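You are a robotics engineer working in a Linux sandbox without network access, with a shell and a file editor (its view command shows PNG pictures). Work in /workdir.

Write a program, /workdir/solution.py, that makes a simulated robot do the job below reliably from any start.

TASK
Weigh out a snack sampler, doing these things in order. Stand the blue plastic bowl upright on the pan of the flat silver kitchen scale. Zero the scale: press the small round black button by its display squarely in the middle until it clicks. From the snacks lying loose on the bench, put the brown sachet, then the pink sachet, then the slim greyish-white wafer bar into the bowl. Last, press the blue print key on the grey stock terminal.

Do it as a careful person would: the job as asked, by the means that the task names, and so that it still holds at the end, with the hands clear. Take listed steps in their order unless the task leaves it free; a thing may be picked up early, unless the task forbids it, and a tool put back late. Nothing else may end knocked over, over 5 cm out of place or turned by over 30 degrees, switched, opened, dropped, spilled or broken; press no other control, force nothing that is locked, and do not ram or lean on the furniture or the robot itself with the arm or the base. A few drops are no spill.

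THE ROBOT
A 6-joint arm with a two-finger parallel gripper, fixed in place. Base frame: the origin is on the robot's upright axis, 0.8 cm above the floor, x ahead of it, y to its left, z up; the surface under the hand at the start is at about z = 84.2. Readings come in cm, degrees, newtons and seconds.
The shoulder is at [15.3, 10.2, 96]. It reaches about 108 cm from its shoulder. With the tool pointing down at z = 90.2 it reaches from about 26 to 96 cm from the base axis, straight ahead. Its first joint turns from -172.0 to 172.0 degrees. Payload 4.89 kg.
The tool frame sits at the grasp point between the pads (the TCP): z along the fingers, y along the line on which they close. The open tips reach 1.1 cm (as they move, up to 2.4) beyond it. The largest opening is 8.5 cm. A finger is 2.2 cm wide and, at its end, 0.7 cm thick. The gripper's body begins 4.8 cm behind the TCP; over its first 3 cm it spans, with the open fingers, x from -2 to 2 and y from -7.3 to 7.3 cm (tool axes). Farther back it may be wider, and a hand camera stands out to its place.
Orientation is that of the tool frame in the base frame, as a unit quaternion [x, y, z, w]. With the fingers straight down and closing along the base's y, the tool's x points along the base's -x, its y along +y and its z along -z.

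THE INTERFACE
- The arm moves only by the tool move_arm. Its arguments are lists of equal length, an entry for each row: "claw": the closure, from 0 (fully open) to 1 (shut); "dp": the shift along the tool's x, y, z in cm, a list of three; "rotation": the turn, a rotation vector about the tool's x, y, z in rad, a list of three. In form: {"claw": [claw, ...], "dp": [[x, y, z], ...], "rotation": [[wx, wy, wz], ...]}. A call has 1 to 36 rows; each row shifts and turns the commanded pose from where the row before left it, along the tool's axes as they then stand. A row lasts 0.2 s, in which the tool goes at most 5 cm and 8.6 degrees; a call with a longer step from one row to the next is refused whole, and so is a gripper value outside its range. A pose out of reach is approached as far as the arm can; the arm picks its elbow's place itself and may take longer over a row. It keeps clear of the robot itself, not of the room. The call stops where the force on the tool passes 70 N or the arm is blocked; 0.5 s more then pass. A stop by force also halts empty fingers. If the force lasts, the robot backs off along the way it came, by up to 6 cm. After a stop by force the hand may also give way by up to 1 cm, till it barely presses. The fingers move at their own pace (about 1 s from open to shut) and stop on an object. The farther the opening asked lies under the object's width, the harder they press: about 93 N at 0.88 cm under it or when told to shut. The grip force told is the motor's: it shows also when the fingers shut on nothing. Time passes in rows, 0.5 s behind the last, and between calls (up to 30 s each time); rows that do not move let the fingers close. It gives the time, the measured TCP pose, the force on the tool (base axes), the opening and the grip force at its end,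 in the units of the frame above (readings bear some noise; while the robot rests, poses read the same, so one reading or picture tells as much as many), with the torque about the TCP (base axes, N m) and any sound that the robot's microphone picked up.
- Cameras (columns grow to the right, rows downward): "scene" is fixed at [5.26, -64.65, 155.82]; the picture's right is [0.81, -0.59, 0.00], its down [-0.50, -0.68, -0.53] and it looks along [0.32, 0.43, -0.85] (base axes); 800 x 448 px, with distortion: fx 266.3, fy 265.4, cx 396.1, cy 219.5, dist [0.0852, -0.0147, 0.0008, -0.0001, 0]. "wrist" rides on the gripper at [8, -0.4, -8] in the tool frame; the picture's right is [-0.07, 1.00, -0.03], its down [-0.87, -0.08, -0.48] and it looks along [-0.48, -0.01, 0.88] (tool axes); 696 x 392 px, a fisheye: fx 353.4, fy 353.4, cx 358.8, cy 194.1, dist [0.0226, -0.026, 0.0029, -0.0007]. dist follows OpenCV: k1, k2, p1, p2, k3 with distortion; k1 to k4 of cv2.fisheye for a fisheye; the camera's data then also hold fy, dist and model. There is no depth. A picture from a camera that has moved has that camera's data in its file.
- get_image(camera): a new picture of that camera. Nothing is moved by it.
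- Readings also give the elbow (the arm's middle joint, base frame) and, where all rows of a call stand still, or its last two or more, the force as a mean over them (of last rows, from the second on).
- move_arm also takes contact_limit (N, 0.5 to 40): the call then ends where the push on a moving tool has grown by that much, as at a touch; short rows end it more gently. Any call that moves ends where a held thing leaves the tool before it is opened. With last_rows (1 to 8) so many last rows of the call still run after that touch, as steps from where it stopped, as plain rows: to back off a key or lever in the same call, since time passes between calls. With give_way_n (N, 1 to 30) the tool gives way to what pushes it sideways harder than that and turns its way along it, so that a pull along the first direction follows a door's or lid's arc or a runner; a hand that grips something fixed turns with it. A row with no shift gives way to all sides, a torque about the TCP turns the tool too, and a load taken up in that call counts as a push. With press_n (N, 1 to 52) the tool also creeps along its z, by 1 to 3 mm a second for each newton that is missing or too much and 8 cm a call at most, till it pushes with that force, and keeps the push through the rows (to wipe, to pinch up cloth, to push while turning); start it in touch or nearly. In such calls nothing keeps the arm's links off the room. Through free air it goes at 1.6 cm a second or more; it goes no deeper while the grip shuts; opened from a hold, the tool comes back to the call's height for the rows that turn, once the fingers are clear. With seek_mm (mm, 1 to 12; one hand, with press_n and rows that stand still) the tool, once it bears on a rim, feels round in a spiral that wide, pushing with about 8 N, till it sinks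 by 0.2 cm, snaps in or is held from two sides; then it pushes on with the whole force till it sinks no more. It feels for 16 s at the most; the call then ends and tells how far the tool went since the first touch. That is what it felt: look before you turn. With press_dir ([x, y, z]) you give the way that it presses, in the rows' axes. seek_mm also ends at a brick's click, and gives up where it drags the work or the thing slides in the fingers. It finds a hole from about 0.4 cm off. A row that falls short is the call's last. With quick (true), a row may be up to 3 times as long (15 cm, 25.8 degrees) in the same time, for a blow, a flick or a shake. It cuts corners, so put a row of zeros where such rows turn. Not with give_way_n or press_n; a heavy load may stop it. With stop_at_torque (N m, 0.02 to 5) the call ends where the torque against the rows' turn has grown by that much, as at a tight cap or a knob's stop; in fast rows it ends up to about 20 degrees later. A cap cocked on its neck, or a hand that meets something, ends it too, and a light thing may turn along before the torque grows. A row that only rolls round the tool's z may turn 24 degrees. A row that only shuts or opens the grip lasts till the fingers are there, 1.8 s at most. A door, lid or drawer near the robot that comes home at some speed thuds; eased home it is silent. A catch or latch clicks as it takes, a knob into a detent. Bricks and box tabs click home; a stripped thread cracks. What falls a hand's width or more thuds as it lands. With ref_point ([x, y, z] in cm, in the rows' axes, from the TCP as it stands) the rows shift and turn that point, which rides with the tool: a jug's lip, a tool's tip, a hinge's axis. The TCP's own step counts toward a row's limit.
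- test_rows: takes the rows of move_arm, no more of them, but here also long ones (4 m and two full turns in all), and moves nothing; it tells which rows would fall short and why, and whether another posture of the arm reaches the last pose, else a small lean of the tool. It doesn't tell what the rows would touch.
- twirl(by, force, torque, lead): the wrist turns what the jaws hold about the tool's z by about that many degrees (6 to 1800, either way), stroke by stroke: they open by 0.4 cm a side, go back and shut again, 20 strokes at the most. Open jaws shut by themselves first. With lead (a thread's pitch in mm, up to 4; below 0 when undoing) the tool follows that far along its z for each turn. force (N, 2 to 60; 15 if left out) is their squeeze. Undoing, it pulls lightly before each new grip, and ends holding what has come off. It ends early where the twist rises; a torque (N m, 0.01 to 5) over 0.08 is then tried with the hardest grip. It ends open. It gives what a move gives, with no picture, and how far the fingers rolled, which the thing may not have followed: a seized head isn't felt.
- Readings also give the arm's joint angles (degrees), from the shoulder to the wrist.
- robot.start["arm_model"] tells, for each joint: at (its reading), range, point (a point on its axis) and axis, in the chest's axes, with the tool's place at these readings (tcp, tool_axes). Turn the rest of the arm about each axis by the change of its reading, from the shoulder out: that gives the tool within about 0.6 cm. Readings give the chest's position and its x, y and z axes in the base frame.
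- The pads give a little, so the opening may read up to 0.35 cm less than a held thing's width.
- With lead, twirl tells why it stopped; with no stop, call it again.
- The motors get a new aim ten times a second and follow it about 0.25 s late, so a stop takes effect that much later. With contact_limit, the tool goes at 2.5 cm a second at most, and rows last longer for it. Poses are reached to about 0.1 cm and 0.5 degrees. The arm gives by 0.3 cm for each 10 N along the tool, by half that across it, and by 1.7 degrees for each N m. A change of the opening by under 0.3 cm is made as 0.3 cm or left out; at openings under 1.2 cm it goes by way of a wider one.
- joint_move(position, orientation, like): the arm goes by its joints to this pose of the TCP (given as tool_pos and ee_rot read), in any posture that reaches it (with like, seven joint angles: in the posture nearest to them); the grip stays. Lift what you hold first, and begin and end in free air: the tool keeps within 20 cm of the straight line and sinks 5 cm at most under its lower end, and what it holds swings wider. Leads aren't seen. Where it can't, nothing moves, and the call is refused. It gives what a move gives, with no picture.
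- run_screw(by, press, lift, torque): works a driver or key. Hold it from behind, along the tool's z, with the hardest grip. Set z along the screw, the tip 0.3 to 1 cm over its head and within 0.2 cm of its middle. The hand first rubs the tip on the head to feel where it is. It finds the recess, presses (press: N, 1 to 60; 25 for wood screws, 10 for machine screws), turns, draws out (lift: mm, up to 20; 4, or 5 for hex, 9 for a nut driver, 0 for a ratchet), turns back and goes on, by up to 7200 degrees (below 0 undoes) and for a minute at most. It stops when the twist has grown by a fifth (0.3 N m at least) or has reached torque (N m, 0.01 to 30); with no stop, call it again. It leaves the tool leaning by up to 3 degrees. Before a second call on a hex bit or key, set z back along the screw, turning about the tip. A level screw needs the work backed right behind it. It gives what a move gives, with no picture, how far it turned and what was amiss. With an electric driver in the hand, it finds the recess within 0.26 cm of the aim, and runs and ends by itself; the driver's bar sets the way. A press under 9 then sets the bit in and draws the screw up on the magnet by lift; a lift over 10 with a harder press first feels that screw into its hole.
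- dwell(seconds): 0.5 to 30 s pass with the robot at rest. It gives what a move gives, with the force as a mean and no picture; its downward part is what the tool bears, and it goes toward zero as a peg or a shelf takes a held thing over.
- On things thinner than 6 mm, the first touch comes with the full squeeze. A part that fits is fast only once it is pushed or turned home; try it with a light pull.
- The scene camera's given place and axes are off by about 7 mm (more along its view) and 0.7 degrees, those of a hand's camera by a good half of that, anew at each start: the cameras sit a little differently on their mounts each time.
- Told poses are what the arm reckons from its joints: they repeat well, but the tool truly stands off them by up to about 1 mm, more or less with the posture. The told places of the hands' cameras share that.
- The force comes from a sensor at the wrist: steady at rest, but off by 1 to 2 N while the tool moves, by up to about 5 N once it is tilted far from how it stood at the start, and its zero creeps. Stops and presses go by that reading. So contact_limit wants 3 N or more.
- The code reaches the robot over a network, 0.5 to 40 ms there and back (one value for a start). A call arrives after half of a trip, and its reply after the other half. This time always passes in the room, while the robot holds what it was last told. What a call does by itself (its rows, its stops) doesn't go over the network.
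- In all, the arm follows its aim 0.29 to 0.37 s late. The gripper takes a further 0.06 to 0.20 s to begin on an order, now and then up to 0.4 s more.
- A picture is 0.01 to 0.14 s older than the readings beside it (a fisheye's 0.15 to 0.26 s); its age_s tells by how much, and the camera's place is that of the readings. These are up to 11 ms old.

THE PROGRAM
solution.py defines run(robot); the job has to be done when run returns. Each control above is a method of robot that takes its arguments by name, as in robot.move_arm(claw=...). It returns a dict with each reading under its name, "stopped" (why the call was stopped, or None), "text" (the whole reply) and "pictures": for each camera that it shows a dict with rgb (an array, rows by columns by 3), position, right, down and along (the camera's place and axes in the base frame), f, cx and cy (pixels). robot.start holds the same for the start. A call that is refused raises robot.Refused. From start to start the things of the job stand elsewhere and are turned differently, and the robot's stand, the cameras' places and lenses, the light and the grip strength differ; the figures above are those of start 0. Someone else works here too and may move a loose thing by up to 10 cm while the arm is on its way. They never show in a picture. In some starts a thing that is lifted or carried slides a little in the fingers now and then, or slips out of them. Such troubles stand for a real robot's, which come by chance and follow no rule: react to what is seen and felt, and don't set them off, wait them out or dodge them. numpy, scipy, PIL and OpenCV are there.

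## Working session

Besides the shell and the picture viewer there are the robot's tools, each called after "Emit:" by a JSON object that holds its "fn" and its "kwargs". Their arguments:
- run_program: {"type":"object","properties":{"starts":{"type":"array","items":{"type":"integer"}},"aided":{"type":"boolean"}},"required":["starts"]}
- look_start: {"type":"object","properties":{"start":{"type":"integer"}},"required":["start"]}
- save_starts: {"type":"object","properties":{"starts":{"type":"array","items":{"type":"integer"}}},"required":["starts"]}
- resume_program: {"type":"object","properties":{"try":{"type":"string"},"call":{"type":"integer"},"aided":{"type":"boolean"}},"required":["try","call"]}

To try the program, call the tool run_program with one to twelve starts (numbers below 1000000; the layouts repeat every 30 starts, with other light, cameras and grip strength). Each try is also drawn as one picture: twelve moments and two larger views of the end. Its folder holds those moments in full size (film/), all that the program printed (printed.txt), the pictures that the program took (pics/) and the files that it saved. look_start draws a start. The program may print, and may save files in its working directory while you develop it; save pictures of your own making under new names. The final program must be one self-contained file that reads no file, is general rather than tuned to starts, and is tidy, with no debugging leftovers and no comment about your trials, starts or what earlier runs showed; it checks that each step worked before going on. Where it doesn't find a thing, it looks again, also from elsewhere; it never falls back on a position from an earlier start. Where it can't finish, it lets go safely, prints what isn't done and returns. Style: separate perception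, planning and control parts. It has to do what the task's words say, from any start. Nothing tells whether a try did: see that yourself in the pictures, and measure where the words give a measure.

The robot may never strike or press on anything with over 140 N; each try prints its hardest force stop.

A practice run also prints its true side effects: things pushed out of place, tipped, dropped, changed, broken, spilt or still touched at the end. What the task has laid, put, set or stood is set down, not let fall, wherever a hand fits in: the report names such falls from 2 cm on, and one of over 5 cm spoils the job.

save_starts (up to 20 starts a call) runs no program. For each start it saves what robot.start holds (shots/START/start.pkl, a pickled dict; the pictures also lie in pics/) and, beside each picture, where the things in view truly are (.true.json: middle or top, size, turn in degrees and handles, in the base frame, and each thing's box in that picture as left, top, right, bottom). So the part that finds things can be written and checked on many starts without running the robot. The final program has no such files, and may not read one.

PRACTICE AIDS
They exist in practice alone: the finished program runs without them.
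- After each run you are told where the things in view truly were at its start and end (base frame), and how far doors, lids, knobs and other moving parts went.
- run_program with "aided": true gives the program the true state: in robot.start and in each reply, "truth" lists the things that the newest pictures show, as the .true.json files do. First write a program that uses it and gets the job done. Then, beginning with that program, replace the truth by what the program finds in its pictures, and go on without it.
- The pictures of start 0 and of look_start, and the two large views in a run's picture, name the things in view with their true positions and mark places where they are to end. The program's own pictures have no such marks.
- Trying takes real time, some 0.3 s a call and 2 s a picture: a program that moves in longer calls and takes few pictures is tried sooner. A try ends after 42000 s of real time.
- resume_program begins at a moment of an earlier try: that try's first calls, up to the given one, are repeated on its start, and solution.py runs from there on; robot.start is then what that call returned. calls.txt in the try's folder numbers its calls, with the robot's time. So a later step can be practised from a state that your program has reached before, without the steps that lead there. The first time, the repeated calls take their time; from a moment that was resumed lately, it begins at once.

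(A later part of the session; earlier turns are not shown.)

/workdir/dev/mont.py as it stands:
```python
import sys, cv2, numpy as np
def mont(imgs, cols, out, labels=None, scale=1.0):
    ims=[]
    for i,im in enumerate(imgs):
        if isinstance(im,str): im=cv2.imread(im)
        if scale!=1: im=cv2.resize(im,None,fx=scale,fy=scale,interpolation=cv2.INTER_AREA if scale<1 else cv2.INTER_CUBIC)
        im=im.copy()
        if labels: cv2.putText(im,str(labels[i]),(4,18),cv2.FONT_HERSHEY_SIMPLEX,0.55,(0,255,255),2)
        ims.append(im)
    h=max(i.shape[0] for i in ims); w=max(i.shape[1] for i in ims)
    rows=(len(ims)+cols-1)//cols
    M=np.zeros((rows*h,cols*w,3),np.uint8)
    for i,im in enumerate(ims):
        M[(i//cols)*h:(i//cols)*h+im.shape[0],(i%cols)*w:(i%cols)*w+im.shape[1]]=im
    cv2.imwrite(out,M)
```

Emit:
{"fn": "run_program", "kwargs": {"starts": [158,162,166,168,169,170,171,172,173,174,175,176]}}

```text
start 158: the program ran to its end; ended at 260 s after 195 calls; force stops 0; side effects: none; picture: runs/035_start158/film.png
truly, at the start (base frame, cm): plastic bowl middle [47.1, -19.7, 87.1], turned 83.0 degrees; kitchen scale pan top [33.3, -42.8, 85.8], turned -139.0 degrees; kitchen scale tare button middle [22.3, -38.5, 86.0], slid to -0.0 (shut 0.0, open 0.2); cocoa biscuit sachet middle [0.8, -52.9, 84.9], turned 163.0 degrees; sugar cracker sachet middle [77.0, 13.3, 84.9], turned 151.0 degrees; coconut wafer bar middle [59.4, -13.5, 84.9], turned -124.0 degrees; print key middle [69.8, -54.1, 88.4], slid to -0.0 (shut 0.0, open 0.3)
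truly, at the end (base frame, cm): plastic bowl middle [33.2, -42.6, 88.9], turned 84.0 degrees; kitchen scale tare button middle [22.3, -38.5, 86.0], slid to -0.0 (shut 0.0, open 0.2); sugar cracker sachet middle [33.0, -42.7, 89.3]; coconut wafer bar middle [33.3, -42.7, 90.8]; print key middle [69.8, -54.1, 88.4], slid to -0.0 (shut 0.0, open 0.3); plus key middle [74.2, -55.6, 88.4], slid to -0.0 (shut 0.0, open 0.3); save key middle [73.5, -51.0, 88.4], slid to -0.0 (shut 0.0, open 0.3); minus key middle [78.0, -52.3, 88.4], slid to -0.0 (shut 0.0, open 0.3); terminal mode slider middle [77.0, -59.9, 88.8], slid to 0.0 (shut 0.0, open 1.6); clear key middle [77.1, -47.8, 88.4], slid to -0.0 (shut 0.0, open 0.3); stock terminal middle [76.4, -59.0, 89.8], turned -139.0 degrees; terminal power switch middle [82.2, -55.4, 88.8], slid to 1.6 (shut 0.0, open 1.6); checked cloth middle [60.1, -43.6, 86.1], its own corners [[65.4, -52.8, 84.3], [53.8, -51.6, 84.4], [52.2, -33.5, 84.3], [71.3, -46.0, 88.5]], 36% lying open; printer lid middle [92.3, -52.4, 93.7], turned to -0.0 degrees (shut 0.0, open 105.0); stock terminal plug middle [87.0, -73.4, 101.0], turned -139.0 degrees; stock terminal cord middle [82.1, -73.6, 87.7]
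truly, parts that move: kitchen scale tare button slides from 0 (shut) to 2 (open) mm: -0 at the start, -0 to 1.3 on the way, -0 at the end; print key slides from 0 (shut) to 3 (open) mm: -0 at the start, -0 to 3 on the way, -0 at the end; scanner trigger slides from 0 (shut) to 4 (open) mm: -0 at the start, -0 to -0 on the way, -0 at the end; top bench drawer slides from 0 (shut) to 495 (open) mm: 0 at the start, 0 to 0 on the way, 0 at the end; save key slides from 0 (shut) to 3 (open) mm: -0 at the start, -0 to -0 on the way, -0 at the end; clear key slides from 0 (shut) to 3 (open) mm: -0 at the start, -0 to -0 on the way, -0 at the end; plus key slides from 0 (shut) to 3 (open) mm: -0 at the start, -0 to -0 on the way, -0 at the end; minus key slides from 0 (shut) to 3 (open) mm: -0 at the start, -0 to -0 on the way, -0 at the end
All steps are done.

start 162: the program ran to its end; ended at 279 s after 190 calls; force stops 0; side effects: none; picture: runs/035_start162/film.png
truly, at the start (base frame, cm): plastic bowl middle [51.7, -22.1, 87.9], turned 34.0 degrees; kitchen scale pan top [38.2, -40.2, 86.7], turned -137.0 degrees; kitchen scale tare button middle [27.1, -36.4, 86.8], slid to -0.0 (shut 0.0, open 0.2); cocoa biscuit sachet middle [11.9, -46.9, 85.7], turned 23.0 degrees; sugar cracker sachet middle [95.7, 3.6, 85.7], turned 25.0 degrees; coconut wafer bar middle [63.5, -7.8, 85.8], turned 172.0 degrees; print key middle [75.8, -51.0, 89.2], slid to -0.0 (shut 0.0, open 0.3); kitchen scale middle [37.0, -38.9, 85.8], turned -137.0 degrees; checked cloth middle [65.8, -40.7, 86.9], its own corners [[71.3, -49.8, 85.2], [59.7, -48.8, 85.2], [57.7, -30.7, 85.2], [77.1, -42.8, 89.3]], 36% lying open; scanner trigger middle [48.8, -65.2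, 88.2], slid to -0.0 (shut 0.0, open 0.4); barcode scanner middle [47.8, -63.4, 88.2], turned -176.0 degrees; save key middle [79.3, -47.8, 89.2], slid to -0.0 (shut 0.0, open 0.3); plus key middle [80.2, -52.4, 89.2], slid to -0.0 (shut 0.0, open 0.3); clear key middle [82.9, -44.6, 89.2], slid to -0.0 (shut 0.0, open 0.3); minus key middle [83.9, -49.1, 89.2], slid to -0.0 (shut 0.0, open 0.3)
truly, at the end (base frame, cm): plastic bowl middle [38.0, -40.4, 89.7], turned 36.0 degrees; sugar cracker sachet middle [38.0, -40.4, 90.1]; coconut wafer bar middle [38.2, -40.4, 91.8]; print key middle [75.8, -51.0, 89.2], slid to -0.0 (shut 0.0, open 0.3); save key middle [79.3, -47.8, 89.2], slid to -0.0 (shut 0.0, open 0.3); plus key middle [80.2, -52.4, 89.2], slid to -0.0 (shut 0.0, open 0.3); minus key middle [83.9, -49.1, 89.2], slid to -0.0 (shut 0.0, open 0.3); clear key middle [82.9, -44.6, 89.2], slid to -0.0 (shut 0.0, open 0.3); terminal mode slider middle [83.1, -56.7, 89.6], slid to 0.0 (shut 0.0, open 1.6); stock terminal middle [82.5, -55.7, 90.6], turned -138.0 degrees; checked cloth middle [65.8, -40.7, 86.9], its own corners [[71.3, -49.8, 85.2], [59.7, -48.8, 85.2], [57.7, -30.7, 85.2], [77.1, -42.8, 89.3]], 36% lying open; terminal power switch middle [88.2, -52.0, 89.6], slid to 1.6 (shut 0.0, open 1.6); printer lid middle [98.2, -48.9, 94.5], turned to -0.0 degrees (shut 0.0, open 105.0); stock terminal plug middle [93.3, -69.9, 101.9], turned -138.0 degrees; vanilla wafer box middle [81.5, -22.4, 86.5], turned -126.0 degrees; scanner trigger middle [48.8, -65.2, 88.2], slid to -0.0 (shut 0.0, open 0.4)
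truly, parts that move: kitchen scale tare button slides from 0 (shut) to 2 (open) mm: -0 at the start, -0 to 2 on the way, -0 at the end; print key slides from 0 (shut) to 3 (open) mm: -0 at the start, -0 to 3 on the way, -0 at the end; scanner trigger slides from 0 (shut) to 4 (open) mm: -0 at the start, -0 to -0 on the way, -0 at the end; save key slides from 0 (shut) to 3 (open) mm: -0 at the start, -0 to -0 on the way, -0 at the end; plus key slides from 0 (shut) to 3 (open) mm: -0 at the start, -0 to -0 on the way, -0 at the end; clear key slides from 0 (shut) to 3 (open) mm: -0 at the start, -0 to -0 on the way, -0 at the end; minus key slides from 0 (shut) to 3 (open) mm: -0 at the start, -0 to -0 on the way, -0 at the end; top bench drawer slides from 0 (shut) to 495 (open) mm: 0 at the start, 0 to 0 on the way, 0 at the end
All steps are done.

start 166: the program ran to its end; ended at 267 s after 203 calls; force stops 0; side effects: none; picture: runs/035_start166/film.png
truly, at the start (base frame, cm): plastic bowl middle [55.5, -14.2, 88.4], turned -53.0 degrees; kitchen scale pan top [45.9, -37.4, 87.2], turned -129.0 degrees; kitchen scale tare button middle [34.3, -35.2, 87.3], slid to -0.0 (shut 0.0, open 0.2); cocoa biscuit sachet middle [14.1, -53.4, 86.2], turned -36.0 degrees; sugar cracker sachet middle [91.2, 15.8, 86.2], turned 135.0 degrees; coconut wafer bar middle [76.8, -0.9, 86.3], turned 123.0 degrees; print key middle [83.7, -43.0, 89.7], slid to -0.0 (shut 0.0, open 0.3)
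truly, at the end (base frame, cm): plastic bowl middle [45.6, -37.1, 90.2], turned -56.0 degrees; kitchen scale pan top [45.9, -37.4, 87.2], turned -129.0 degrees; kitchen scale tare button middle [34.3, -35.2, 87.3], slid to -0.0 (shut 0.0, open 0.2); sugar cracker sachet middle [45.3, -37.3, 90.6]; coconut wafer bar middle [45.5, -37.4, 92.2]; print key middle [83.7, -43.0, 89.7], slid to -0.0 (shut 0.0, open 0.3); save key middle [86.8, -39.4, 89.7], slid to -0.0 (shut 0.0, open 0.3); plus key middle [88.2, -43.9, 89.7], slid to -0.0 (shut 0.0, open 0.3); minus key middle [91.5, -40.1, 89.7], slid to -0.0 (shut 0.0, open 0.3); clear key middle [89.9, -35.7, 89.7], slid to -0.0 (shut 0.0, open 0.3); terminal mode slider middle [91.7, -47.7, 90.1], slid to 0.0 (shut 0.0, open 1.6); stock terminal middle [91.0, -46.8, 91.1], turned -130.0 degrees; checked cloth middle [72.5, -34.1, 87.4], its own corners [[79.1, -42.4, 85.6], [67.4, -43.0, 85.7], [63.1, -25.3, 85.6], [83.9, -34.8, 89.8]], 36% lying open; terminal power switch middle [96.1, -42.4, 90.1], slid to 1.6 (shut 0.0, open 1.6); printer lid middle [105.7, -38.0, 95.0], turned to -0.0 degrees (shut 0.0, open 105.0); stock terminal plug middle [103.6, -59.5, 102.4], turned -130.0 degrees
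truly, parts that move: kitchen scale tare button slides from 0 (shut) to 2 (open) mm: -0 at the start, -0 to 2 on the way, -0 at the end; print key slides from 0 (shut) to 3 (open) mm: -0 at the start, -0 to 3 on the way, -0 at the end; scanner trigger slides from 0 (shut) to 4 (open) mm: -0 at the start, -0 to -0 on the way, -0 at the end; top bench drawer slides from 0 (shut) to 495 (open) mm: 0 at the start, 0 to 0 on the way, 0 at the end; save key slides from 0 (shut) to 3 (open) mm: -0 at the start, -0 to -0 on the way, -0 at the end; clear key slides from 0 (shut) to 3 (open) mm: -0 at the start, -0 to -0 on the way, -0 at the end; plus key slides from 0 (shut) to 3 (open) mm: -0 at the start, -0 to -0 on the way, -0 at the end; minus key slides from 0 (shut) to 3 (open) mm: -0 at the start, -0 to -0 on the way, -0 at the end
Setback while trying to stand the bowl on the scale: the bowl isn't where it stood
All steps are done.

start 168: the program ran to its end; ended at 263 s after 190 calls; force stops 0; side effects: none; picture: runs/035_start168/film.png
truly, at the start (base frame, cm): plastic bowl middle [50.0, -17.4, 88.1], turned 131.0 degrees; kitchen scale pan top [37.6, -38.9, 86.8], turned -133.0 degrees; kitchen scale tare button middle [26.2, -35.9, 86.9], slid to -0.0 (shut 0.0, open 0.2); cocoa biscuit sachet middle [19.5, -51.9, 85.9], turned -174.0 degrees; sugar cracker sachet middle [79.8, 8.4, 85.9], turned 7.0 degrees; coconut wafer bar middle [44.3, -6.7, 85.9], turned 149.0 degrees; print key middle [75.8, -43.5, 89.3], slid to -0.0 (shut 0.0, open 0.3); kitchen scale middle [36.3, -37.7, 85.9], turned -133.0 degrees
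truly, at the end (base frame, cm): plastic bowl middle [37.6, -39.0, 89.9], turned 130.0 degrees; kitchen scale tare button middle [26.2, -35.9, 86.9], slid to -0.0 (shut 0.0, open 0.2); cocoa biscuit sachet middle [37.5, -38.7, 89.0]; sugar cracker sachet middle [37.2, -39.0, 90.1]; coconut wafer bar middle [37.6, -38.9, 91.8]; print key middle [75.8, -43.5, 89.3], slid to -0.0 (shut 0.0, open 0.3); plus key middle [80.4, -44.2, 89.3], slid to -0.0 (shut 0.0, open 0.3); save key middle [78.9, -39.8, 89.3], slid to -0.0 (shut 0.0, open 0.3); minus key middle [83.6, -40.4, 89.3], slid to -0.0 (shut 0.0, open 0.3); terminal mode slider middle [83.9, -48.0, 89.8], slid to 0.0 (shut 0.0, open 1.6); clear key middle [81.9, -36.1, 89.3], slid to -0.0 (shut 0.0, open 0.3); stock terminal middle [83.1, -47.2, 90.8], turned -130.0 degrees; terminal power switch middle [88.2, -42.7, 89.8], slid to 1.6 (shut 0.0, open 1.6); checked cloth middle [64.5, -34.7, 87.1], its own corners [[71.2, -42.9, 85.3], [59.6, -43.6, 85.4], [55.0, -26.0, 85.3], [75.9, -35.2, 89.4]], 36% lying open; printer lid middle [97.7, -38.1, 94.7], turned to -0.0 degrees (shut 0.0, open 105.0); stock terminal plug middle [95.9, -59.7, 102.0], turned -130.0 degrees
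truly, parts that move: kitchen scale tare button slides from 0 (shut) to 2 (open) mm: -0 at the start, -0 to 2 on the way, -0 at the end; print key slides from 0 (shut) to 3 (open) mm: -0 at the start, -0 to 3 on the way, -0 at the end; scanner trigger slides from 0 (shut) to 4 (open) mm: -0 at the start, -0 to -0 on the way, -0 at the end; top bench drawer slides from 0 (shut) to 495 (open) mm: 0 at the start, 0 to 0 on the way, 0 at the end; save key slides from 0 (shut) to 3 (open) mm: -0 at the start, -0 to -0 on the way, -0 at the end; clear key slides from 0 (shut) to 3 (open) mm: -0 at the start, -0 to -0 on the way, -0 at the end; plus key slides from 0 (shut) to 3 (open) mm: -0 at the start, -0 to -0 on the way, -0 at the end; minus key slides from 0 (shut) to 3 (open) mm: -0 at the start, -0 to -0 on the way, -0 at the end
All steps are done.

start 169: the program ran to its end; ended at 284 s after 203 calls; force stops 0; side effects: none; picture: runs/035_start169/film.png
truly, at the start (base frame, cm): plastic bowl middle [44.7, -21.0, 88.6], turned 88.0 degrees; kitchen scale pan top [35.3, -45.3, 87.4], turned -141.0 degrees; kitchen scale tare button middle [24.5, -40.6, 87.5], slid to -0.0 (shut 0.0, open 0.2); cocoa biscuit sachet middle [1.6, -69.4, 86.4], turned 35.0 degrees; sugar cracker sachet middle [84.5, -7.0, 86.4], turned 144.0 degrees; coconut wafer bar middle [81.8, -20.0, 86.5], turned -151.0 degrees; print key middle [70.8, -58.2, 89.9], slid to -0.0 (shut 0.0, open 0.3); kitchen scale middle [34.2, -43.9, 86.5], turned -141.0 degrees
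truly, at the end (base frame, cm): plastic bowl middle [35.3, -45.2, 90.4], turned 92.0 degrees; kitchen scale tare button middle [24.5, -40.6, 87.5], slid to -0.0 (shut 0.0, open 0.2); sugar cracker sachet middle [35.2, -45.2, 90.9]; coconut wafer bar middle [35.3, -45.2, 92.5]; print key middle [70.8, -58.2, 89.9], slid to -0.0 (shut 0.0, open 0.3); save key middle [74.5, -55.2, 89.9], slid to -0.0 (shut 0.0, open 0.3); plus key middle [75.1, -59.9, 89.9], slid to -0.0 (shut 0.0, open 0.3); minus key middle [79.0, -56.8, 89.9], slid to -0.0 (shut 0.0, open 0.3); clear key middle [78.3, -52.2, 89.9], slid to -0.0 (shut 0.0, open 0.3); terminal mode slider middle [77.7, -64.3, 90.3], slid to 0.0 (shut 0.0, open 1.6); checked cloth middle [61.5, -47.3, 87.6], its own corners [[66.4, -56.7, 85.8], [54.8, -55.0, 85.9], [54.0, -36.8, 85.8], [72.6, -50.1, 90.0]], 36% lying open; stock terminal middle [77.2, -63.3, 91.3], turned -141.0 degrees; terminal power switch middle [83.1, -60.0, 90.3], slid to 1.6 (shut 0.0, open 1.6); printer lid middle [93.3, -57.5, 95.2], turned to -0.0 degrees (shut 0.0, open 105.0); vanilla wafer box middle [74.5, -31.8, 87.2], turned -145.0 degrees; scanner trigger middle [38.8, -69.8, 88.9], slid to -0.0 (shut 0.0, open 0.4)
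truly, parts that move: kitchen scale tare button slides from 0 (shut) to 2 (open) mm: -0 at the start, -0 to 2 on the way, -0 at the end; print key slides from 0 (shut) to 3 (open) mm: -0 at the start, -0 to 3 on the way, -0 at the end; scanner trigger slides from 0 (shut) to 4 (open) mm: -0 at the start, -0 to -0 on the way, -0 at the end; top bench drawer slides from 0 (shut) to 495 (open) mm: 0 at the start, 0 to 0 on the way, 0 at the end; save key slides from 0 (shut) to 3 (open) mm: -0 at the start, -0 to -0 on the way, -0 at the end; clear key slides from 0 (shut) to 3 (open) mm: -0 at the start, -0 to -0 on the way, -0 at the end; plus key slides from 0 (shut) to 3 (open) mm: -0 at the start, -0 to -0 on the way, -0 at the end; minus key slides from 0 (shut) to 3 (open) mm: -0 at the start, -0 to -0 on the way, -0 at the end
Setback while trying to stand the bowl on the scale: the bowl isn't where it stood
All steps are done.

start 170: the program ran to its end; ended at 277 s after 203 calls; force stops 0; side effects: none; picture: runs/035_start170/film.png
truly, at the start (base frame, cm): plastic bowl middle [51.2, -8.6, 88.3], turned 7.0 degrees; kitchen scale pan top [44.7, -35.2, 87.0], turned -128.0 degrees; kitchen scale tare button middle [33.1, -33.2, 87.2], slid to -0.0 (shut 0.0, open 0.2); cocoa biscuit sachet middle [17.6, -54.0, 86.1], turned -65.0 degrees; sugar cracker sachet middle [78.5, 15.4, 86.1], turned -33.0 degrees; coconut wafer bar middle [63.3, 2.3, 86.1], turned -146.0 degrees; print key middle [82.3, -40.7, 89.6], slid to -0.0 (shut 0.0, open 0.3); kitchen scale middle [43.3, -34.1, 86.1], turned -128.0 degrees; chocolate wafer box middle [37.1, -67.8, 86.8], turned -152.0 degrees; scanner trigger middle [53.3, -60.3, 88.5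], slid to -0.0 (shut 0.0, open 0.4); barcode scanner middle [52.6, -58.4, 88.5], turned 179.0 degrees
truly, at the end (base frame, cm): plastic bowl middle [44.6, -35.0, 90.1], turned 7.0 degrees; sugar cracker sachet middle [44.5, -35.2, 90.5]; coconut wafer bar middle [44.6, -35.0, 92.1]; print key middle [82.3, -40.7, 89.6], slid to -0.0 (shut 0.0, open 0.3); save key middle [85.4, -37.1, 89.6], slid to -0.0 (shut 0.0, open 0.3); plus key middle [86.8, -41.6, 89.6], slid to -0.0 (shut 0.0, open 0.3); minus key middle [90.0, -37.8, 89.6], slid to -0.0 (shut 0.0, open 0.3); clear key middle [88.5, -33.4, 89.6], slid to -0.0 (shut 0.0, open 0.3); terminal mode slider middle [90.2, -45.4, 90.0], slid to 0.0 (shut 0.0, open 1.6); stock terminal middle [89.5, -44.6, 91.0], turned -131.0 degrees; checked cloth middle [71.1, -31.7, 87.3], its own corners [[77.6, -40.1, 85.5], [66.0, -40.6, 85.6], [61.8, -22.9, 85.5], [82.5, -32.4, 89.7]], 36% lying open; terminal power switch middle [94.7, -40.2, 90.0], slid to 1.6 (shut 0.0, open 1.6); printer lid middle [104.3, -35.8, 94.9], turned to -0.0 degrees (shut 0.0, open 105.0); stock terminal plug middle [102.0, -57.3, 102.2], turned -131.0 degrees; stock terminal cord middle [97.2, -58.2, 88.9]; vanilla wafer box middle [85.3, -10.6, 86.8], turned -109.0 degrees
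truly, parts that move: kitchen scale tare button slides from 0 (shut) to 2 (open) mm: -0 at the start, -0 to 2 on the way, -0 at the end; print key slides from 0 (shut) to 3 (open) mm: -0 at the start, -0 to 2.3 on the way, -0 at the end; scanner trigger slides from 0 (shut) to 4 (open) mm: -0 at the start, -0 to -0 on the way, -0 at the end; top bench drawer slides from 0 (shut) to 495 (open) mm: 0 at the start, 0 to 0 on the way, 0 at the end; save key slides from 0 (shut) to 3 (open) mm: -0 at the start, -0 to -0 on the way, -0 at the end; clear key slides from 0 (shut) to 3 (open) mm: -0 at the start, -0 to -0 on the way, -0 at the end; plus key slides from 0 (shut) to 3 (open) mm: -0 at the start, -0 to -0 on the way, -0 at the end; minus key slides from 0 (shut) to 3 (open) mm: -0 at the start, -0 to -0 on the way, -0 at the end
Setback while trying to stand the bowl on the scale: the bowl isn't where it stood
All steps are done.

start 171: the program ran to its end; ended at 254 s after 190 calls; force stops 0; side effects: none; picture: runs/035_start171/film.png
truly, at the start (base frame, cm): plastic bowl middle [50.8, -21.8, 88.0], turned -103.0 degrees; kitchen scale pan top [42.0, -42.9, 86.8], turned -127.0 degrees; kitchen scale tare button middle [30.4, -41.0, 86.9], slid to -0.0 (shut 0.0, open 0.2); cocoa biscuit sachet middle [3.2, -67.2, 85.8], turned -25.0 degrees; sugar cracker sachet middle [69.6, 13.6, 85.8], turned 29.0 degrees; coconut wafer bar middle [80.4, 1.0, 85.9], turned -98.0 degrees; print key middle [80.5, -47.2, 89.3], slid to -0.0 (shut 0.0, open 0.3)
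truly, at the end (base frame, cm): plastic bowl middle [41.8, -43.9, 89.8], turned -100.0 degrees; kitchen scale tare button middle [30.4, -41.0, 86.9], slid to -0.0 (shut 0.0, open 0.2); sugar cracker sachet middle [41.6, -44.0, 90.2]; coconut wafer bar middle [41.8, -43.8, 91.9]; print key middle [80.5, -47.2, 89.3], slid to -0.0 (shut 0.0, open 0.3); save key middle [83.4, -43.4, 89.3], slid to -0.0 (shut 0.0, open 0.3); plus key middle [85.0, -47.9, 89.3], slid to -0.0 (shut 0.0, open 0.3); minus key middle [88.1, -44.0, 89.3], slid to -0.0 (shut 0.0, open 0.3); clear key middle [86.4, -39.7, 89.3], slid to -0.0 (shut 0.0, open 0.3); terminal mode slider middle [88.6, -51.6, 89.7], slid to 0.0 (shut 0.0, open 1.6); stock terminal middle [87.8, -50.8, 90.7], turned -128.0 degrees; checked cloth middle [69.0, -38.6, 87.0], its own corners [[75.8, -46.7, 85.2], [64.2, -47.7, 85.3], [59.3, -30.2, 85.2], [80.4, -38.9, 89.4]], 36% lying open; terminal power switch middle [92.9, -46.2, 89.7], slid to 1.6 (shut 0.0, open 1.6); printer lid middle [102.3, -41.4, 94.6], turned to -0.0 degrees (shut 0.0, open 105.0); stock terminal plug middle [100.9, -63.0, 102.0], turned -128.0 degrees; stock terminal cord middle [96.1, -64.1, 88.6]
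truly, parts that move: kitchen scale tare button slides from 0 (shut) to 2 (open) mm: -0 at the start, -0 to 2 on the way, -0 at the end; print key slides from 0 (shut) to 3 (open) mm: -0 at the start, -0 to 3 on the way, -0 at the end; scanner trigger slides from 0 (shut) to 4 (open) mm: -0 at the start, -0 to -0 on the way, -0 at the end; top bench drawer slides from 0 (shut) to 495 (open) mm: 0 at the start, 0 to 0 on the way, 0 at the end; save key slides from 0 (shut) to 3 (open) mm: -0 at the start, -0 to -0 on the way, -0 at the end; clear key slides from 0 (shut) to 3 (open) mm: -0 at the start, -0 to -0 on the way, -0 at the end; plus key slides from 0 (shut) to 3 (open) mm: -0 at the start, -0 to -0 on the way, -0 at the end; minus key slides from 0 (shut) to 3 (open) mm: -0 at the start, -0 to -0 on the way, -0 at the end
All steps are done.

start 172: the program ran to its end; ended at 253 s after 199 calls; force stops 0; side effects: none; picture: runs/035_start172/film.png
truly, at the start (base frame, cm): plastic bowl middle [48.2, -15.8, 88.8], turned 64.0 degrees; kitchen scale pan top [40.4, -36.5, 87.5], turned -133.0 degrees; kitchen scale tare button middle [29.0, -33.4, 87.6], slid to -0.0 (shut 0.0, open 0.2); cocoa biscuit sachet middle [13.6, -48.4, 86.6], turned -11.0 degrees; sugar cracker sachet middle [81.3, 6.3, 86.6], turned -70.0 degrees; coconut wafer bar middle [58.1, -4.8, 86.6], turned 24.0 degrees; print key middle [78.8, -42.5, 90.0], slid to -0.0 (shut 0.0, open 0.3); kitchen scale middle [39.0, -35.2, 86.6], turned -133.0 degrees; checked cloth middle [67.7, -33.4, 87.8], its own corners [[74.2, -41.8, 86.0], [62.6, -42.2, 86.1], [58.5, -24.5, 86.0], [79.2, -34.2, 90.1]], 36% lying open; scanner trigger middle [51.4, -58.4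, 89.0], slid to -0.0 (shut 0.0, open 0.4); barcode scanner middle [49.5, -57.9, 89.0], turned -130.0 degrees
truly, at the end (base frame, cm): plastic bowl middle [40.4, -36.6, 90.6], turned 65.0 degrees; kitchen scale pan top [40.4, -36.5, 87.5], turned -133.0 degrees; kitchen scale tare button middle [29.0, -33.4, 87.6], slid to -0.0 (shut 0.0, open 0.2); sugar cracker sachet middle [40.3, -36.6, 90.9]; coconut wafer bar middle [40.3, -36.7, 92.6]; print key middle [78.8, -42.5, 90.0], slid to -0.0 (shut 0.0, open 0.3); save key middle [82.0, -38.9, 90.0], slid to -0.0 (shut 0.0, open 0.3); plus key middle [83.4, -43.4, 90.0], slid to -0.0 (shut 0.0, open 0.3); minus key middle [86.7, -39.6, 90.0], slid to -0.0 (shut 0.0, open 0.3); clear key middle [85.2, -35.2, 90.0], slid to -0.0 (shut 0.0, open 0.3); terminal mode slider middle [86.8, -47.3, 90.5], slid to 0.0 (shut 0.0, open 1.6); stock terminal middle [86.1, -46.4, 91.5], turned -131.0 degrees; terminal power switch middle [91.3, -42.1, 90.5], slid to 1.6 (shut 0.0, open 1.6); checked cloth middle [67.7, -33.4, 87.8], its own corners [[74.2, -41.8, 86.0], [62.6, -42.2, 86.1], [58.5, -24.5, 86.0], [79.2, -34.2, 90.1]], 36% lying open; foot charging pin middle [68.9, -54.8, 87.7], slid to -0.0 (shut 0.0, open 0.3); printer lid middle [100.9, -37.7, 95.4], turned to -0.0 degrees (shut 0.0, open 105.0)
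truly, parts that move: kitchen scale tare button slides from 0 (shut) to 2 (open) mm: -0 at the start, -0 to 1.8 on the way, -0 at the end; print key slides from 0 (shut) to 3 (open) mm: -0 at the start, -0 to 3 on the way, -0 at the end; scanner trigger slides from 0 (shut) to 4 (open) mm: -0 at the start, -0 to -0 on the way, -0 at the end; foot charging pin slides from 0 (shut) to 3 (open) mm: -0 at the start, -0 to -0 on the way, -0 at the end; top bench drawer slides from 0 (shut) to 495 (open) mm: 0 at the start, 0 to 0 on the way, 0 at the end; save key slides from 0 (shut) to 3 (open) mm: -0 at the start, -0 to -0 on the way, -0 at the end; clear key slides from 0 (shut) to 3 (open) mm: -0 at the start, -0 to -0 on the way, -0 at the end; plus key slides from 0 (shut) to 3 (open) mm: -0 at the start, -0 to -0 on the way, -0 at the end
Setback while trying to put the pink sachet into the bowl: the pink sachet isn't where it was seen
All steps are done.

start 173: the program ran to its end; ended at 248 s after 190 calls; force stops 0; side effects: none; picture: runs/035_start173/film.png
truly, at the start (base frame, cm): plastic bowl middle [40.6, -13.4, 87.1], turned 143.0 degrees; kitchen scale pan top [36.1, -37.8, 85.8], turned -131.0 degrees; kitchen scale tare button middle [24.6, -35.2, 85.9], slid to -0.0 (shut 0.0, open 0.2); cocoa biscuit sachet middle [3.8, -51.7, 84.9], turned -8.0 degrees; sugar cracker sachet middle [76.4, 3.9, 84.9], turned 33.0 degrees; coconut wafer bar middle [60.8, -3.1, 84.9], turned 58.0 degrees; print key middle [73.1, -44.2, 88.3], slid to -0.0 (shut 0.0, open 0.3)
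truly, at the end (base frame, cm): plastic bowl middle [35.8, -37.5, 88.9], turned 145.0 degrees; kitchen scale tare button middle [24.6, -35.2, 85.9], slid to -0.0 (shut 0.0, open 0.2); cocoa biscuit sachet middle [35.9, -37.7, 88.0]; sugar cracker sachet middle [35.8, -37.3, 89.3]; coconut wafer bar middle [36.0, -37.6, 90.9]; print key middle [73.1, -44.2, 88.3], slid to -0.0 (shut 0.0, open 0.3); plus key middle [77.6, -45.1, 88.3], slid to -0.0 (shut 0.0, open 0.3); save key middle [76.4, -40.6, 88.3], slid to -0.0 (shut 0.0, open 0.3); minus key middle [81.0, -41.4, 88.3], slid to -0.0 (shut 0.0, open 0.3); terminal mode slider middle [80.9, -49.1, 88.8], slid to 0.0 (shut 0.0, open 1.6); clear key middle [79.6, -37.0, 88.3], slid to -0.0 (shut 0.0, open 0.3); stock terminal middle [80.3, -48.2, 89.8], turned -132.0 degrees; terminal power switch middle [85.6, -44.0, 88.8], slid to 1.6 (shut 0.0, open 1.6); checked cloth middle [62.2, -34.9, 86.0], its own corners [[68.5, -43.4, 84.3], [56.9, -43.5, 84.4], [53.2, -25.8, 84.3], [73.6, -35.9, 88.4]], 36% lying open; foot charging pin middle [63.0, -56.3, 86.0], slid to -0.0 (shut 0.0, open 0.3); printer lid middle [95.3, -39.8, 93.6], turned to -0.0 degrees (shut 0.0, open 105.0)
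truly, parts that move: kitchen scale tare button slides from 0 (shut) to 2 (open) mm: -0 at the start, -0 to 2 on the way, -0 at the end; print key slides from 0 (shut) to 3 (open) mm: -0 at the start, -0 to 3 on the way, -0 at the end; scanner trigger slides from 0 (shut) to 4 (open) mm: -0 at the start, -0 to -0 on the way, -0 at the end; top bench drawer slides from 0 (shut) to 495 (open) mm: 0 at the start, 0 to 0 on the way, 0 at the end; save key slides from 0 (shut) to 3 (open) mm: -0 at the start, -0 to -0 on the way, -0 at the end; second bench drawer slides from 0 (shut) to 495 (open) mm: 0 at the start, 0 to 0 on the way, 0 at the end; plus key slides from 0 (shut) to 3 (open) mm: -0 at the start, -0 to -0 on the way, -0 at the end; clear key slides from 0 (shut) to 3 (open) mm: -0 at the start, -0 to -0 on the way, -0 at the end
All steps are done.

start 174: the program ran to its end; ended at 258 s after 208 calls; force stops 0; side effects: none; picture: runs/035_start174/film.png
truly, at the start (base frame, cm): plastic bowl middle [43.1, -21.2, 88.8], turned 149.0 degrees; kitchen scale pan top [32.2, -43.5, 87.6], turned -141.0 degrees; kitchen scale tare button middle [21.4, -38.9, 87.7], slid to -0.0 (shut 0.0, open 0.2); cocoa biscuit sachet middle [-0.5, -55.0, 86.6], turned -1.0 degrees; sugar cracker sachet middle [69.7, 6.2, 86.6], turned -134.0 degrees; coconut wafer bar middle [53.9, -5.0, 86.7], turned -90.0 degrees; print key middle [68.8, -53.5, 90.1], slid to -0.0 (shut 0.0, open 0.3)
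truly, at the end (base frame, cm): plastic bowl middle [32.0, -43.3, 90.6], turned 148.0 degrees; kitchen scale tare button middle [21.4, -38.9, 87.7], slid to -0.0 (shut 0.0, open 0.2); sugar cracker sachet middle [32.0, -43.3, 91.0]; coconut wafer bar middle [31.9, -43.4, 92.7]; print key middle [68.8, -53.5, 90.1], slid to -0.0 (shut 0.0, open 0.3); plus key middle [73.2, -54.9, 90.1], slid to -0.0 (shut 0.0, open 0.3); save key middle [72.4, -50.3, 90.1], slid to -0.0 (shut 0.0, open 0.3); minus key middle [76.9, -51.6, 90.1], slid to -0.0 (shut 0.0, open 0.3); terminal mode slider middle [76.1, -59.2, 90.5], slid to 0.0 (shut 0.0, open 1.6); clear key middle [76.0, -47.1, 90.1], slid to -0.0 (shut 0.0, open 0.3); stock terminal middle [75.6, -58.2, 91.5], turned -138.0 degrees; checked cloth middle [58.9, -43.2, 87.8], its own corners [[64.3, -52.3, 86.1], [52.7, -51.3, 86.1], [50.8, -33.3, 86.1], [70.1, -45.3, 90.2]], 36% lying open; printer lid middle [91.3, -51.3, 95.4], turned to -0.0 degrees (shut 0.0, open 105.0); scanner trigger middle [40.6, -65.3, 89.1], slid to -0.0 (shut 0.0, open 0.4); barcode scanner middle [38.9, -64.2, 89.1], turned -147.0 degrees; vanilla wafer box middle [78.4, -22.2, 87.4], turned -149.0 degrees
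truly, parts that move: kitchen scale tare button slides from 0 (shut) to 2 (open) mm: -0 at the start, -0 to 2 on the way, -0 at the end; print key slides from 0 (shut) to 3 (open) mm: -0 at the start, -0 to 3 on the way, -0 at the end; scanner trigger slides from 0 (shut) to 4 (open) mm: -0 at the start, -0 to -0 on the way, -0 at the end; top bench drawer slides from 0 (shut) to 495 (open) mm: 0 at the start, 0 to 0 on the way, 0 at the end; save key slides from 0 (shut) to 3 (open) mm: -0 at the start, -0 to -0 on the way, -0 at the end; clear key slides from 0 (shut) to 3 (open) mm: -0 at the start, -0 to -0 on the way, -0 at the end; plus key slides from 0 (shut) to 3 (open) mm: -0 at the start, -0 to -0 on the way, -0 at the end; minus key slides from 0 (shut) to 3 (open) mm: -0 at the start, -0 to -0 on the way, -0 at the end
All steps are done.

start 175: the program ran to its end; ended at 242 s after 190 calls; force stops 0; side effects: none; picture: runs/035_start175/film.png
truly, at the start (base frame, cm): plastic bowl middle [47.6, -11.6, 88.8], turned -61.0 degrees; kitchen scale pan top [41.0, -33.3, 87.6], turned -127.0 degrees; kitchen scale tare button middle [29.4, -31.4, 87.7], slid to -0.0 (shut 0.0, open 0.2); cocoa biscuit sachet middle [23.5, -45.0, 86.6], turned 43.0 degrees; sugar cracker sachet middle [87.0, 15.1, 86.6], turned -30.0 degrees; coconut wafer bar middle [68.2, -1.1, 86.7], turned -148.0 degrees; print key middle [79.4, -38.9, 90.1], slid to -0.0 (shut 0.0, open 0.3); kitchen scale middle [39.6, -32.3, 86.7], turned -127.0 degrees; checked cloth middle [68.1, -30.0, 87.8], its own corners [[74.8, -38.3, 86.0], [63.1, -38.9, 86.1], [58.7, -21.3, 86.0], [79.5, -30.6, 90.2]], 36% lying open; scanner trigger middle [49.7,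 -58.0, 89.1], slid to -0.0 (shut 0.0, open 0.4); barcode scanner middle [47.8, -57.6, 89.1], turned -125.0 degrees; save key middle [82.5, -35.2, 90.1], slid to -0.0 (shut 0.0, open 0.3); plus key middle [83.9, -39.7, 90.1], slid to -0.0 (shut 0.0, open 0.3); clear key middle [85.5, -31.5, 90.1], slid to -0.0 (shut 0.0, open 0.3)
truly, at the end (base frame, cm): plastic bowl middle [40.8, -33.2, 90.6], turned -60.0 degrees; kitchen scale tare button middle [29.4, -31.4, 87.7], slid to -0.0 (shut 0.0, open 0.2); cocoa biscuit sachet middle [40.8, -33.4, 89.7]; sugar cracker sachet middle [40.7, -33.3, 90.9]; coconut wafer bar middle [40.9, -33.1, 92.5]; print key middle [79.4, -38.9, 90.1], slid to -0.0 (shut 0.0, open 0.3); save key middle [82.5, -35.2, 90.1], slid to -0.0 (shut 0.0, open 0.3); plus key middle [83.9, -39.7, 90.1], slid to -0.0 (shut 0.0, open 0.3); minus key middle [87.1, -35.8, 90.1], slid to -0.0 (shut 0.0, open 0.3); terminal mode slider middle [87.4, -43.5, 90.5], slid to 0.0 (shut 0.0, open 1.6); clear key middle [85.5, -31.5, 90.1], slid to -0.0 (shut 0.0, open 0.3); stock terminal middle [86.7, -42.6, 91.5], turned -130.0 degrees; terminal power switch middle [91.8, -38.2, 90.5], slid to 1.6 (shut 0.0, open 1.6); checked cloth middle [68.1, -30.0, 87.8], its own corners [[74.8, -38.3, 86.0], [63.1, -38.9, 86.1], [58.7, -21.3, 86.0], [79.5, -30.6, 90.2]], 36% lying open; printer lid middle [101.3, -33.6, 95.4], turned to -0.0 degrees (shut 0.0, open 105.0); stock terminal plug middle [99.4, -55.2, 102.8], turned -130.0 degrees
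truly, parts that move: kitchen scale tare button slides from 0 (shut) to 2 (open) mm: -0 at the start, -0 to 2 on the way, -0 at the end; print key slides from 0 (shut) to 3 (open) mm: -0 at the start, -0 to 3 on the way, -0 at the end; scanner trigger slides from 0 (shut) to 4 (open) mm: -0 at the start, -0 to -0 on the way, -0 at the end; save key slides from 0 (shut) to 3 (open) mm: -0 at the start, -0 to -0 on the way, -0 at the end; plus key slides from 0 (shut) to 3 (open) mm: -0 at the start, -0 to -0 on the way, -0 at the end; clear key slides from 0 (shut) to 3 (open) mm: -0 at the start, -0 to -0 on the way, -0 at the end; top bench drawer slides from 0 (shut) to 495 (open) mm: 0 at the start, 0 to 0 on the way, 0 at the end; ink pad lid turns from 0 (shut) to 170 (open) degrees: -0 at the start, -0 to -0 on the way, -0 at the end
All steps are done.

start 176: the program ran to its end; ended at 248 s after 190 calls; force stops 0; side effects: none; picture: runs/035_start176/film.png
truly, at the start (base frame, cm): plastic bowl middle [53.4, -21.8, 88.8], turned 164.0 degrees; kitchen scale pan top [38.1, -46.7, 87.6], turned -134.0 degrees; kitchen scale tare button middle [26.8, -43.5, 87.7], slid to -0.0 (shut 0.0, open 0.2); cocoa biscuit sachet middle [9.2, -56.2, 86.6], turned 39.0 degrees; sugar cracker sachet middle [77.4, -4.1, 86.6], turned -172.0 degrees; coconut wafer bar middle [68.0, -13.3, 86.7], turned 51.0 degrees; print key middle [75.3, -56.3, 90.1], slid to -0.0 (shut 0.0, open 0.3)
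truly, at the end (base frame, cm): plastic bowl middle [37.7, -46.2, 90.6], turned 168.0 degrees; kitchen scale pan top [38.1, -46.7, 87.6], turned -134.0 degrees; kitchen scale tare button middle [26.8, -43.5, 87.7], slid to -0.0 (shut 0.0, open 0.2); cocoa biscuit sachet middle [37.7, -46.3, 89.7]; sugar cracker sachet middle [37.6, -46.2, 91.0]; coconut wafer bar middle [37.7, -46.3, 92.5]; print key middle [75.3, -56.3, 90.1], slid to -0.0 (shut 0.0, open 0.3); save key middle [78.8, -53.0, 90.1], slid to -0.0 (shut 0.0, open 0.3); plus key middle [79.7, -57.6, 90.1], slid to -0.0 (shut 0.0, open 0.3); minus key middle [83.4, -54.2, 90.1], slid to -0.0 (shut 0.0, open 0.3); clear key middle [82.3, -49.7, 90.1], slid to -0.0 (shut 0.0, open 0.3); terminal mode slider middle [82.7, -61.8, 90.5], slid to 0.0 (shut 0.0, open 1.6); checked cloth middle [65.2, -46.1, 87.8], its own corners [[70.8, -55.1, 86.1], [59.2, -54.3, 86.1], [57.0, -36.3, 86.1], [76.5, -48.1, 90.2]], 36% lying open; stock terminal middle [82.1, -60.9, 91.5], turned -137.0 degrees; terminal power switch middle [87.7, -57.1, 90.5], slid to 1.6 (shut 0.0, open 1.6); printer lid middle [97.8, -53.8, 95.4], turned to -0.0 degrees (shut 0.0, open 105.0)
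truly, parts that move: kitchen scale tare button slides from 0 (shut) to 2 (open) mm: -0 at the start, -0 to 2 on the way, -0 at the end; print key slides from 0 (shut) to 3 (open) mm: -0 at the start, -0 to 3 on the way, -0 at the end; scanner trigger slides from 0 (shut) to 4 (open) mm: -0 at the start, -0 to -0 on the way, -0 at the end; top bench drawer slides from 0 (shut) to 495 (open) mm: 0 at the start, 0 to 0 on the way, 0 at the end; save key slides from 0 (shut) to 3 (open) mm: -0 at the start, -0 to -0 on the way, -0 at the end; clear key slides from 0 (shut) to 3 (open) mm: -0 at the start, -0 to -0 on the way, -0 at the end; plus key slides from 0 (shut) to 3 (open) mm: -0 at the start, -0 to -0 on the way, -0 at the end; minus key slides from 0 (shut) to 3 (open) mm: -0 at the start, -0 to -0 on the way, -0 at the end
All steps are done.
```

```bash
cd /workdir/dev && cat t_final.py; python t_final.py 035; ls ../runs/035_start158/pics | head -100 | tr '\n' ' '; ls ../runs/035_start158/film; grep -n "press_n" ../runs/035_start158/calls.txt | cut -c1-300; head -5 ../runs/035_start158/calls.txt | cut -c1-300
```

```text
from mont import mont
import glob,cv2,sys,json,numpy as np
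ims=[];lab=[]
for d in sorted(glob.glob(f'/workdir/runs/{sys.argv[1]}_*')):
    fs=sorted(glob.glob(d+'/pics/*_wrist.png')); P=[np.array(json.load(open(f[:-3]+'json'))['position']) for f in fs]
    ks=[k for k in range(len(fs)) if np.linalg.norm(P[k]-P[-3])<1.5]
    for k in ks[:3]+ks[-1:]:
        ims.append(cv2.imread(fs[k])[:330,170:550]); lab.append(d.split('start')[-1])
mont(ims,8,'/workdir/view/b.png',lab,0.55)
000_scene.json 000_scene.png 000_wrist.json 000_wrist.png 001_scene.json 001_scene.png 003_wrist.json 003_wrist.png 006_wrist.json 006_wrist.png 011_wrist.json 011_wrist.png 016_wrist.json 016_wrist.png 019_wrist.json 019_wrist.png 023_wrist.json 023_wrist.png 027_wrist.json 027_wrist.png 030_wrist.json 030_wrist.png 034_wrist.json 034_wrist.png 037_wrist.json 037_wrist.png 041_wrist.json 041_wrist.png 045_wrist.json 045_wrist.png 049_wrist.json 049_wrist.png 054_wrist.json 054_wrist.png 074_wrist.json 074_wrist.png 077_wrist.json 077_wrist.png 082_wrist.json 082_wrist.png 085_wrist.json 085_wrist.png 100_wrist.json 100_wrist.png 103_wrist.json 103_wrist.png 108_wrist.json 108_wrist.png 115_wrist.json 115_wrist.png 124_wrist.json 124_wrist.png 128_wrist.json 128_wrist.png 132_wrist.json 132_wrist.png 141_wrist.json 141_wrist.png 146_wrist.json 146_wrist.png 151_wrist.json 151_wrist.png 158_wrist.json 158_wrist.png 162_wrist.json 162_wrist.png 166_wrist.json 166_wrist.png 175_wrist.json 175_wrist.png 179_wrist.json 179_wrist.png 184_wrist.json 184_wrist.png 192_wrist.json 192_wrist.png 196_wrist.json 196_wrist.png 199_wrist.json 199_wrist.png 208_wrist.json 208_wrist.png 213_wrist.json 213_wrist.png 217_wrist.json 217_wrist.png 00_0s.png
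01_13s.png
02_32s.png
03_50s.png
04_69s.png
05_87s.png
06_106s.png
07_136s.png
08_160s.png
09_193s.png
10_233s.png
11_260s.png
1 0.1 s get_image
2 1.1 s dwell
3 1.2 s get_image
4 2.5 s move_arm
5 3.5 s dwell
```

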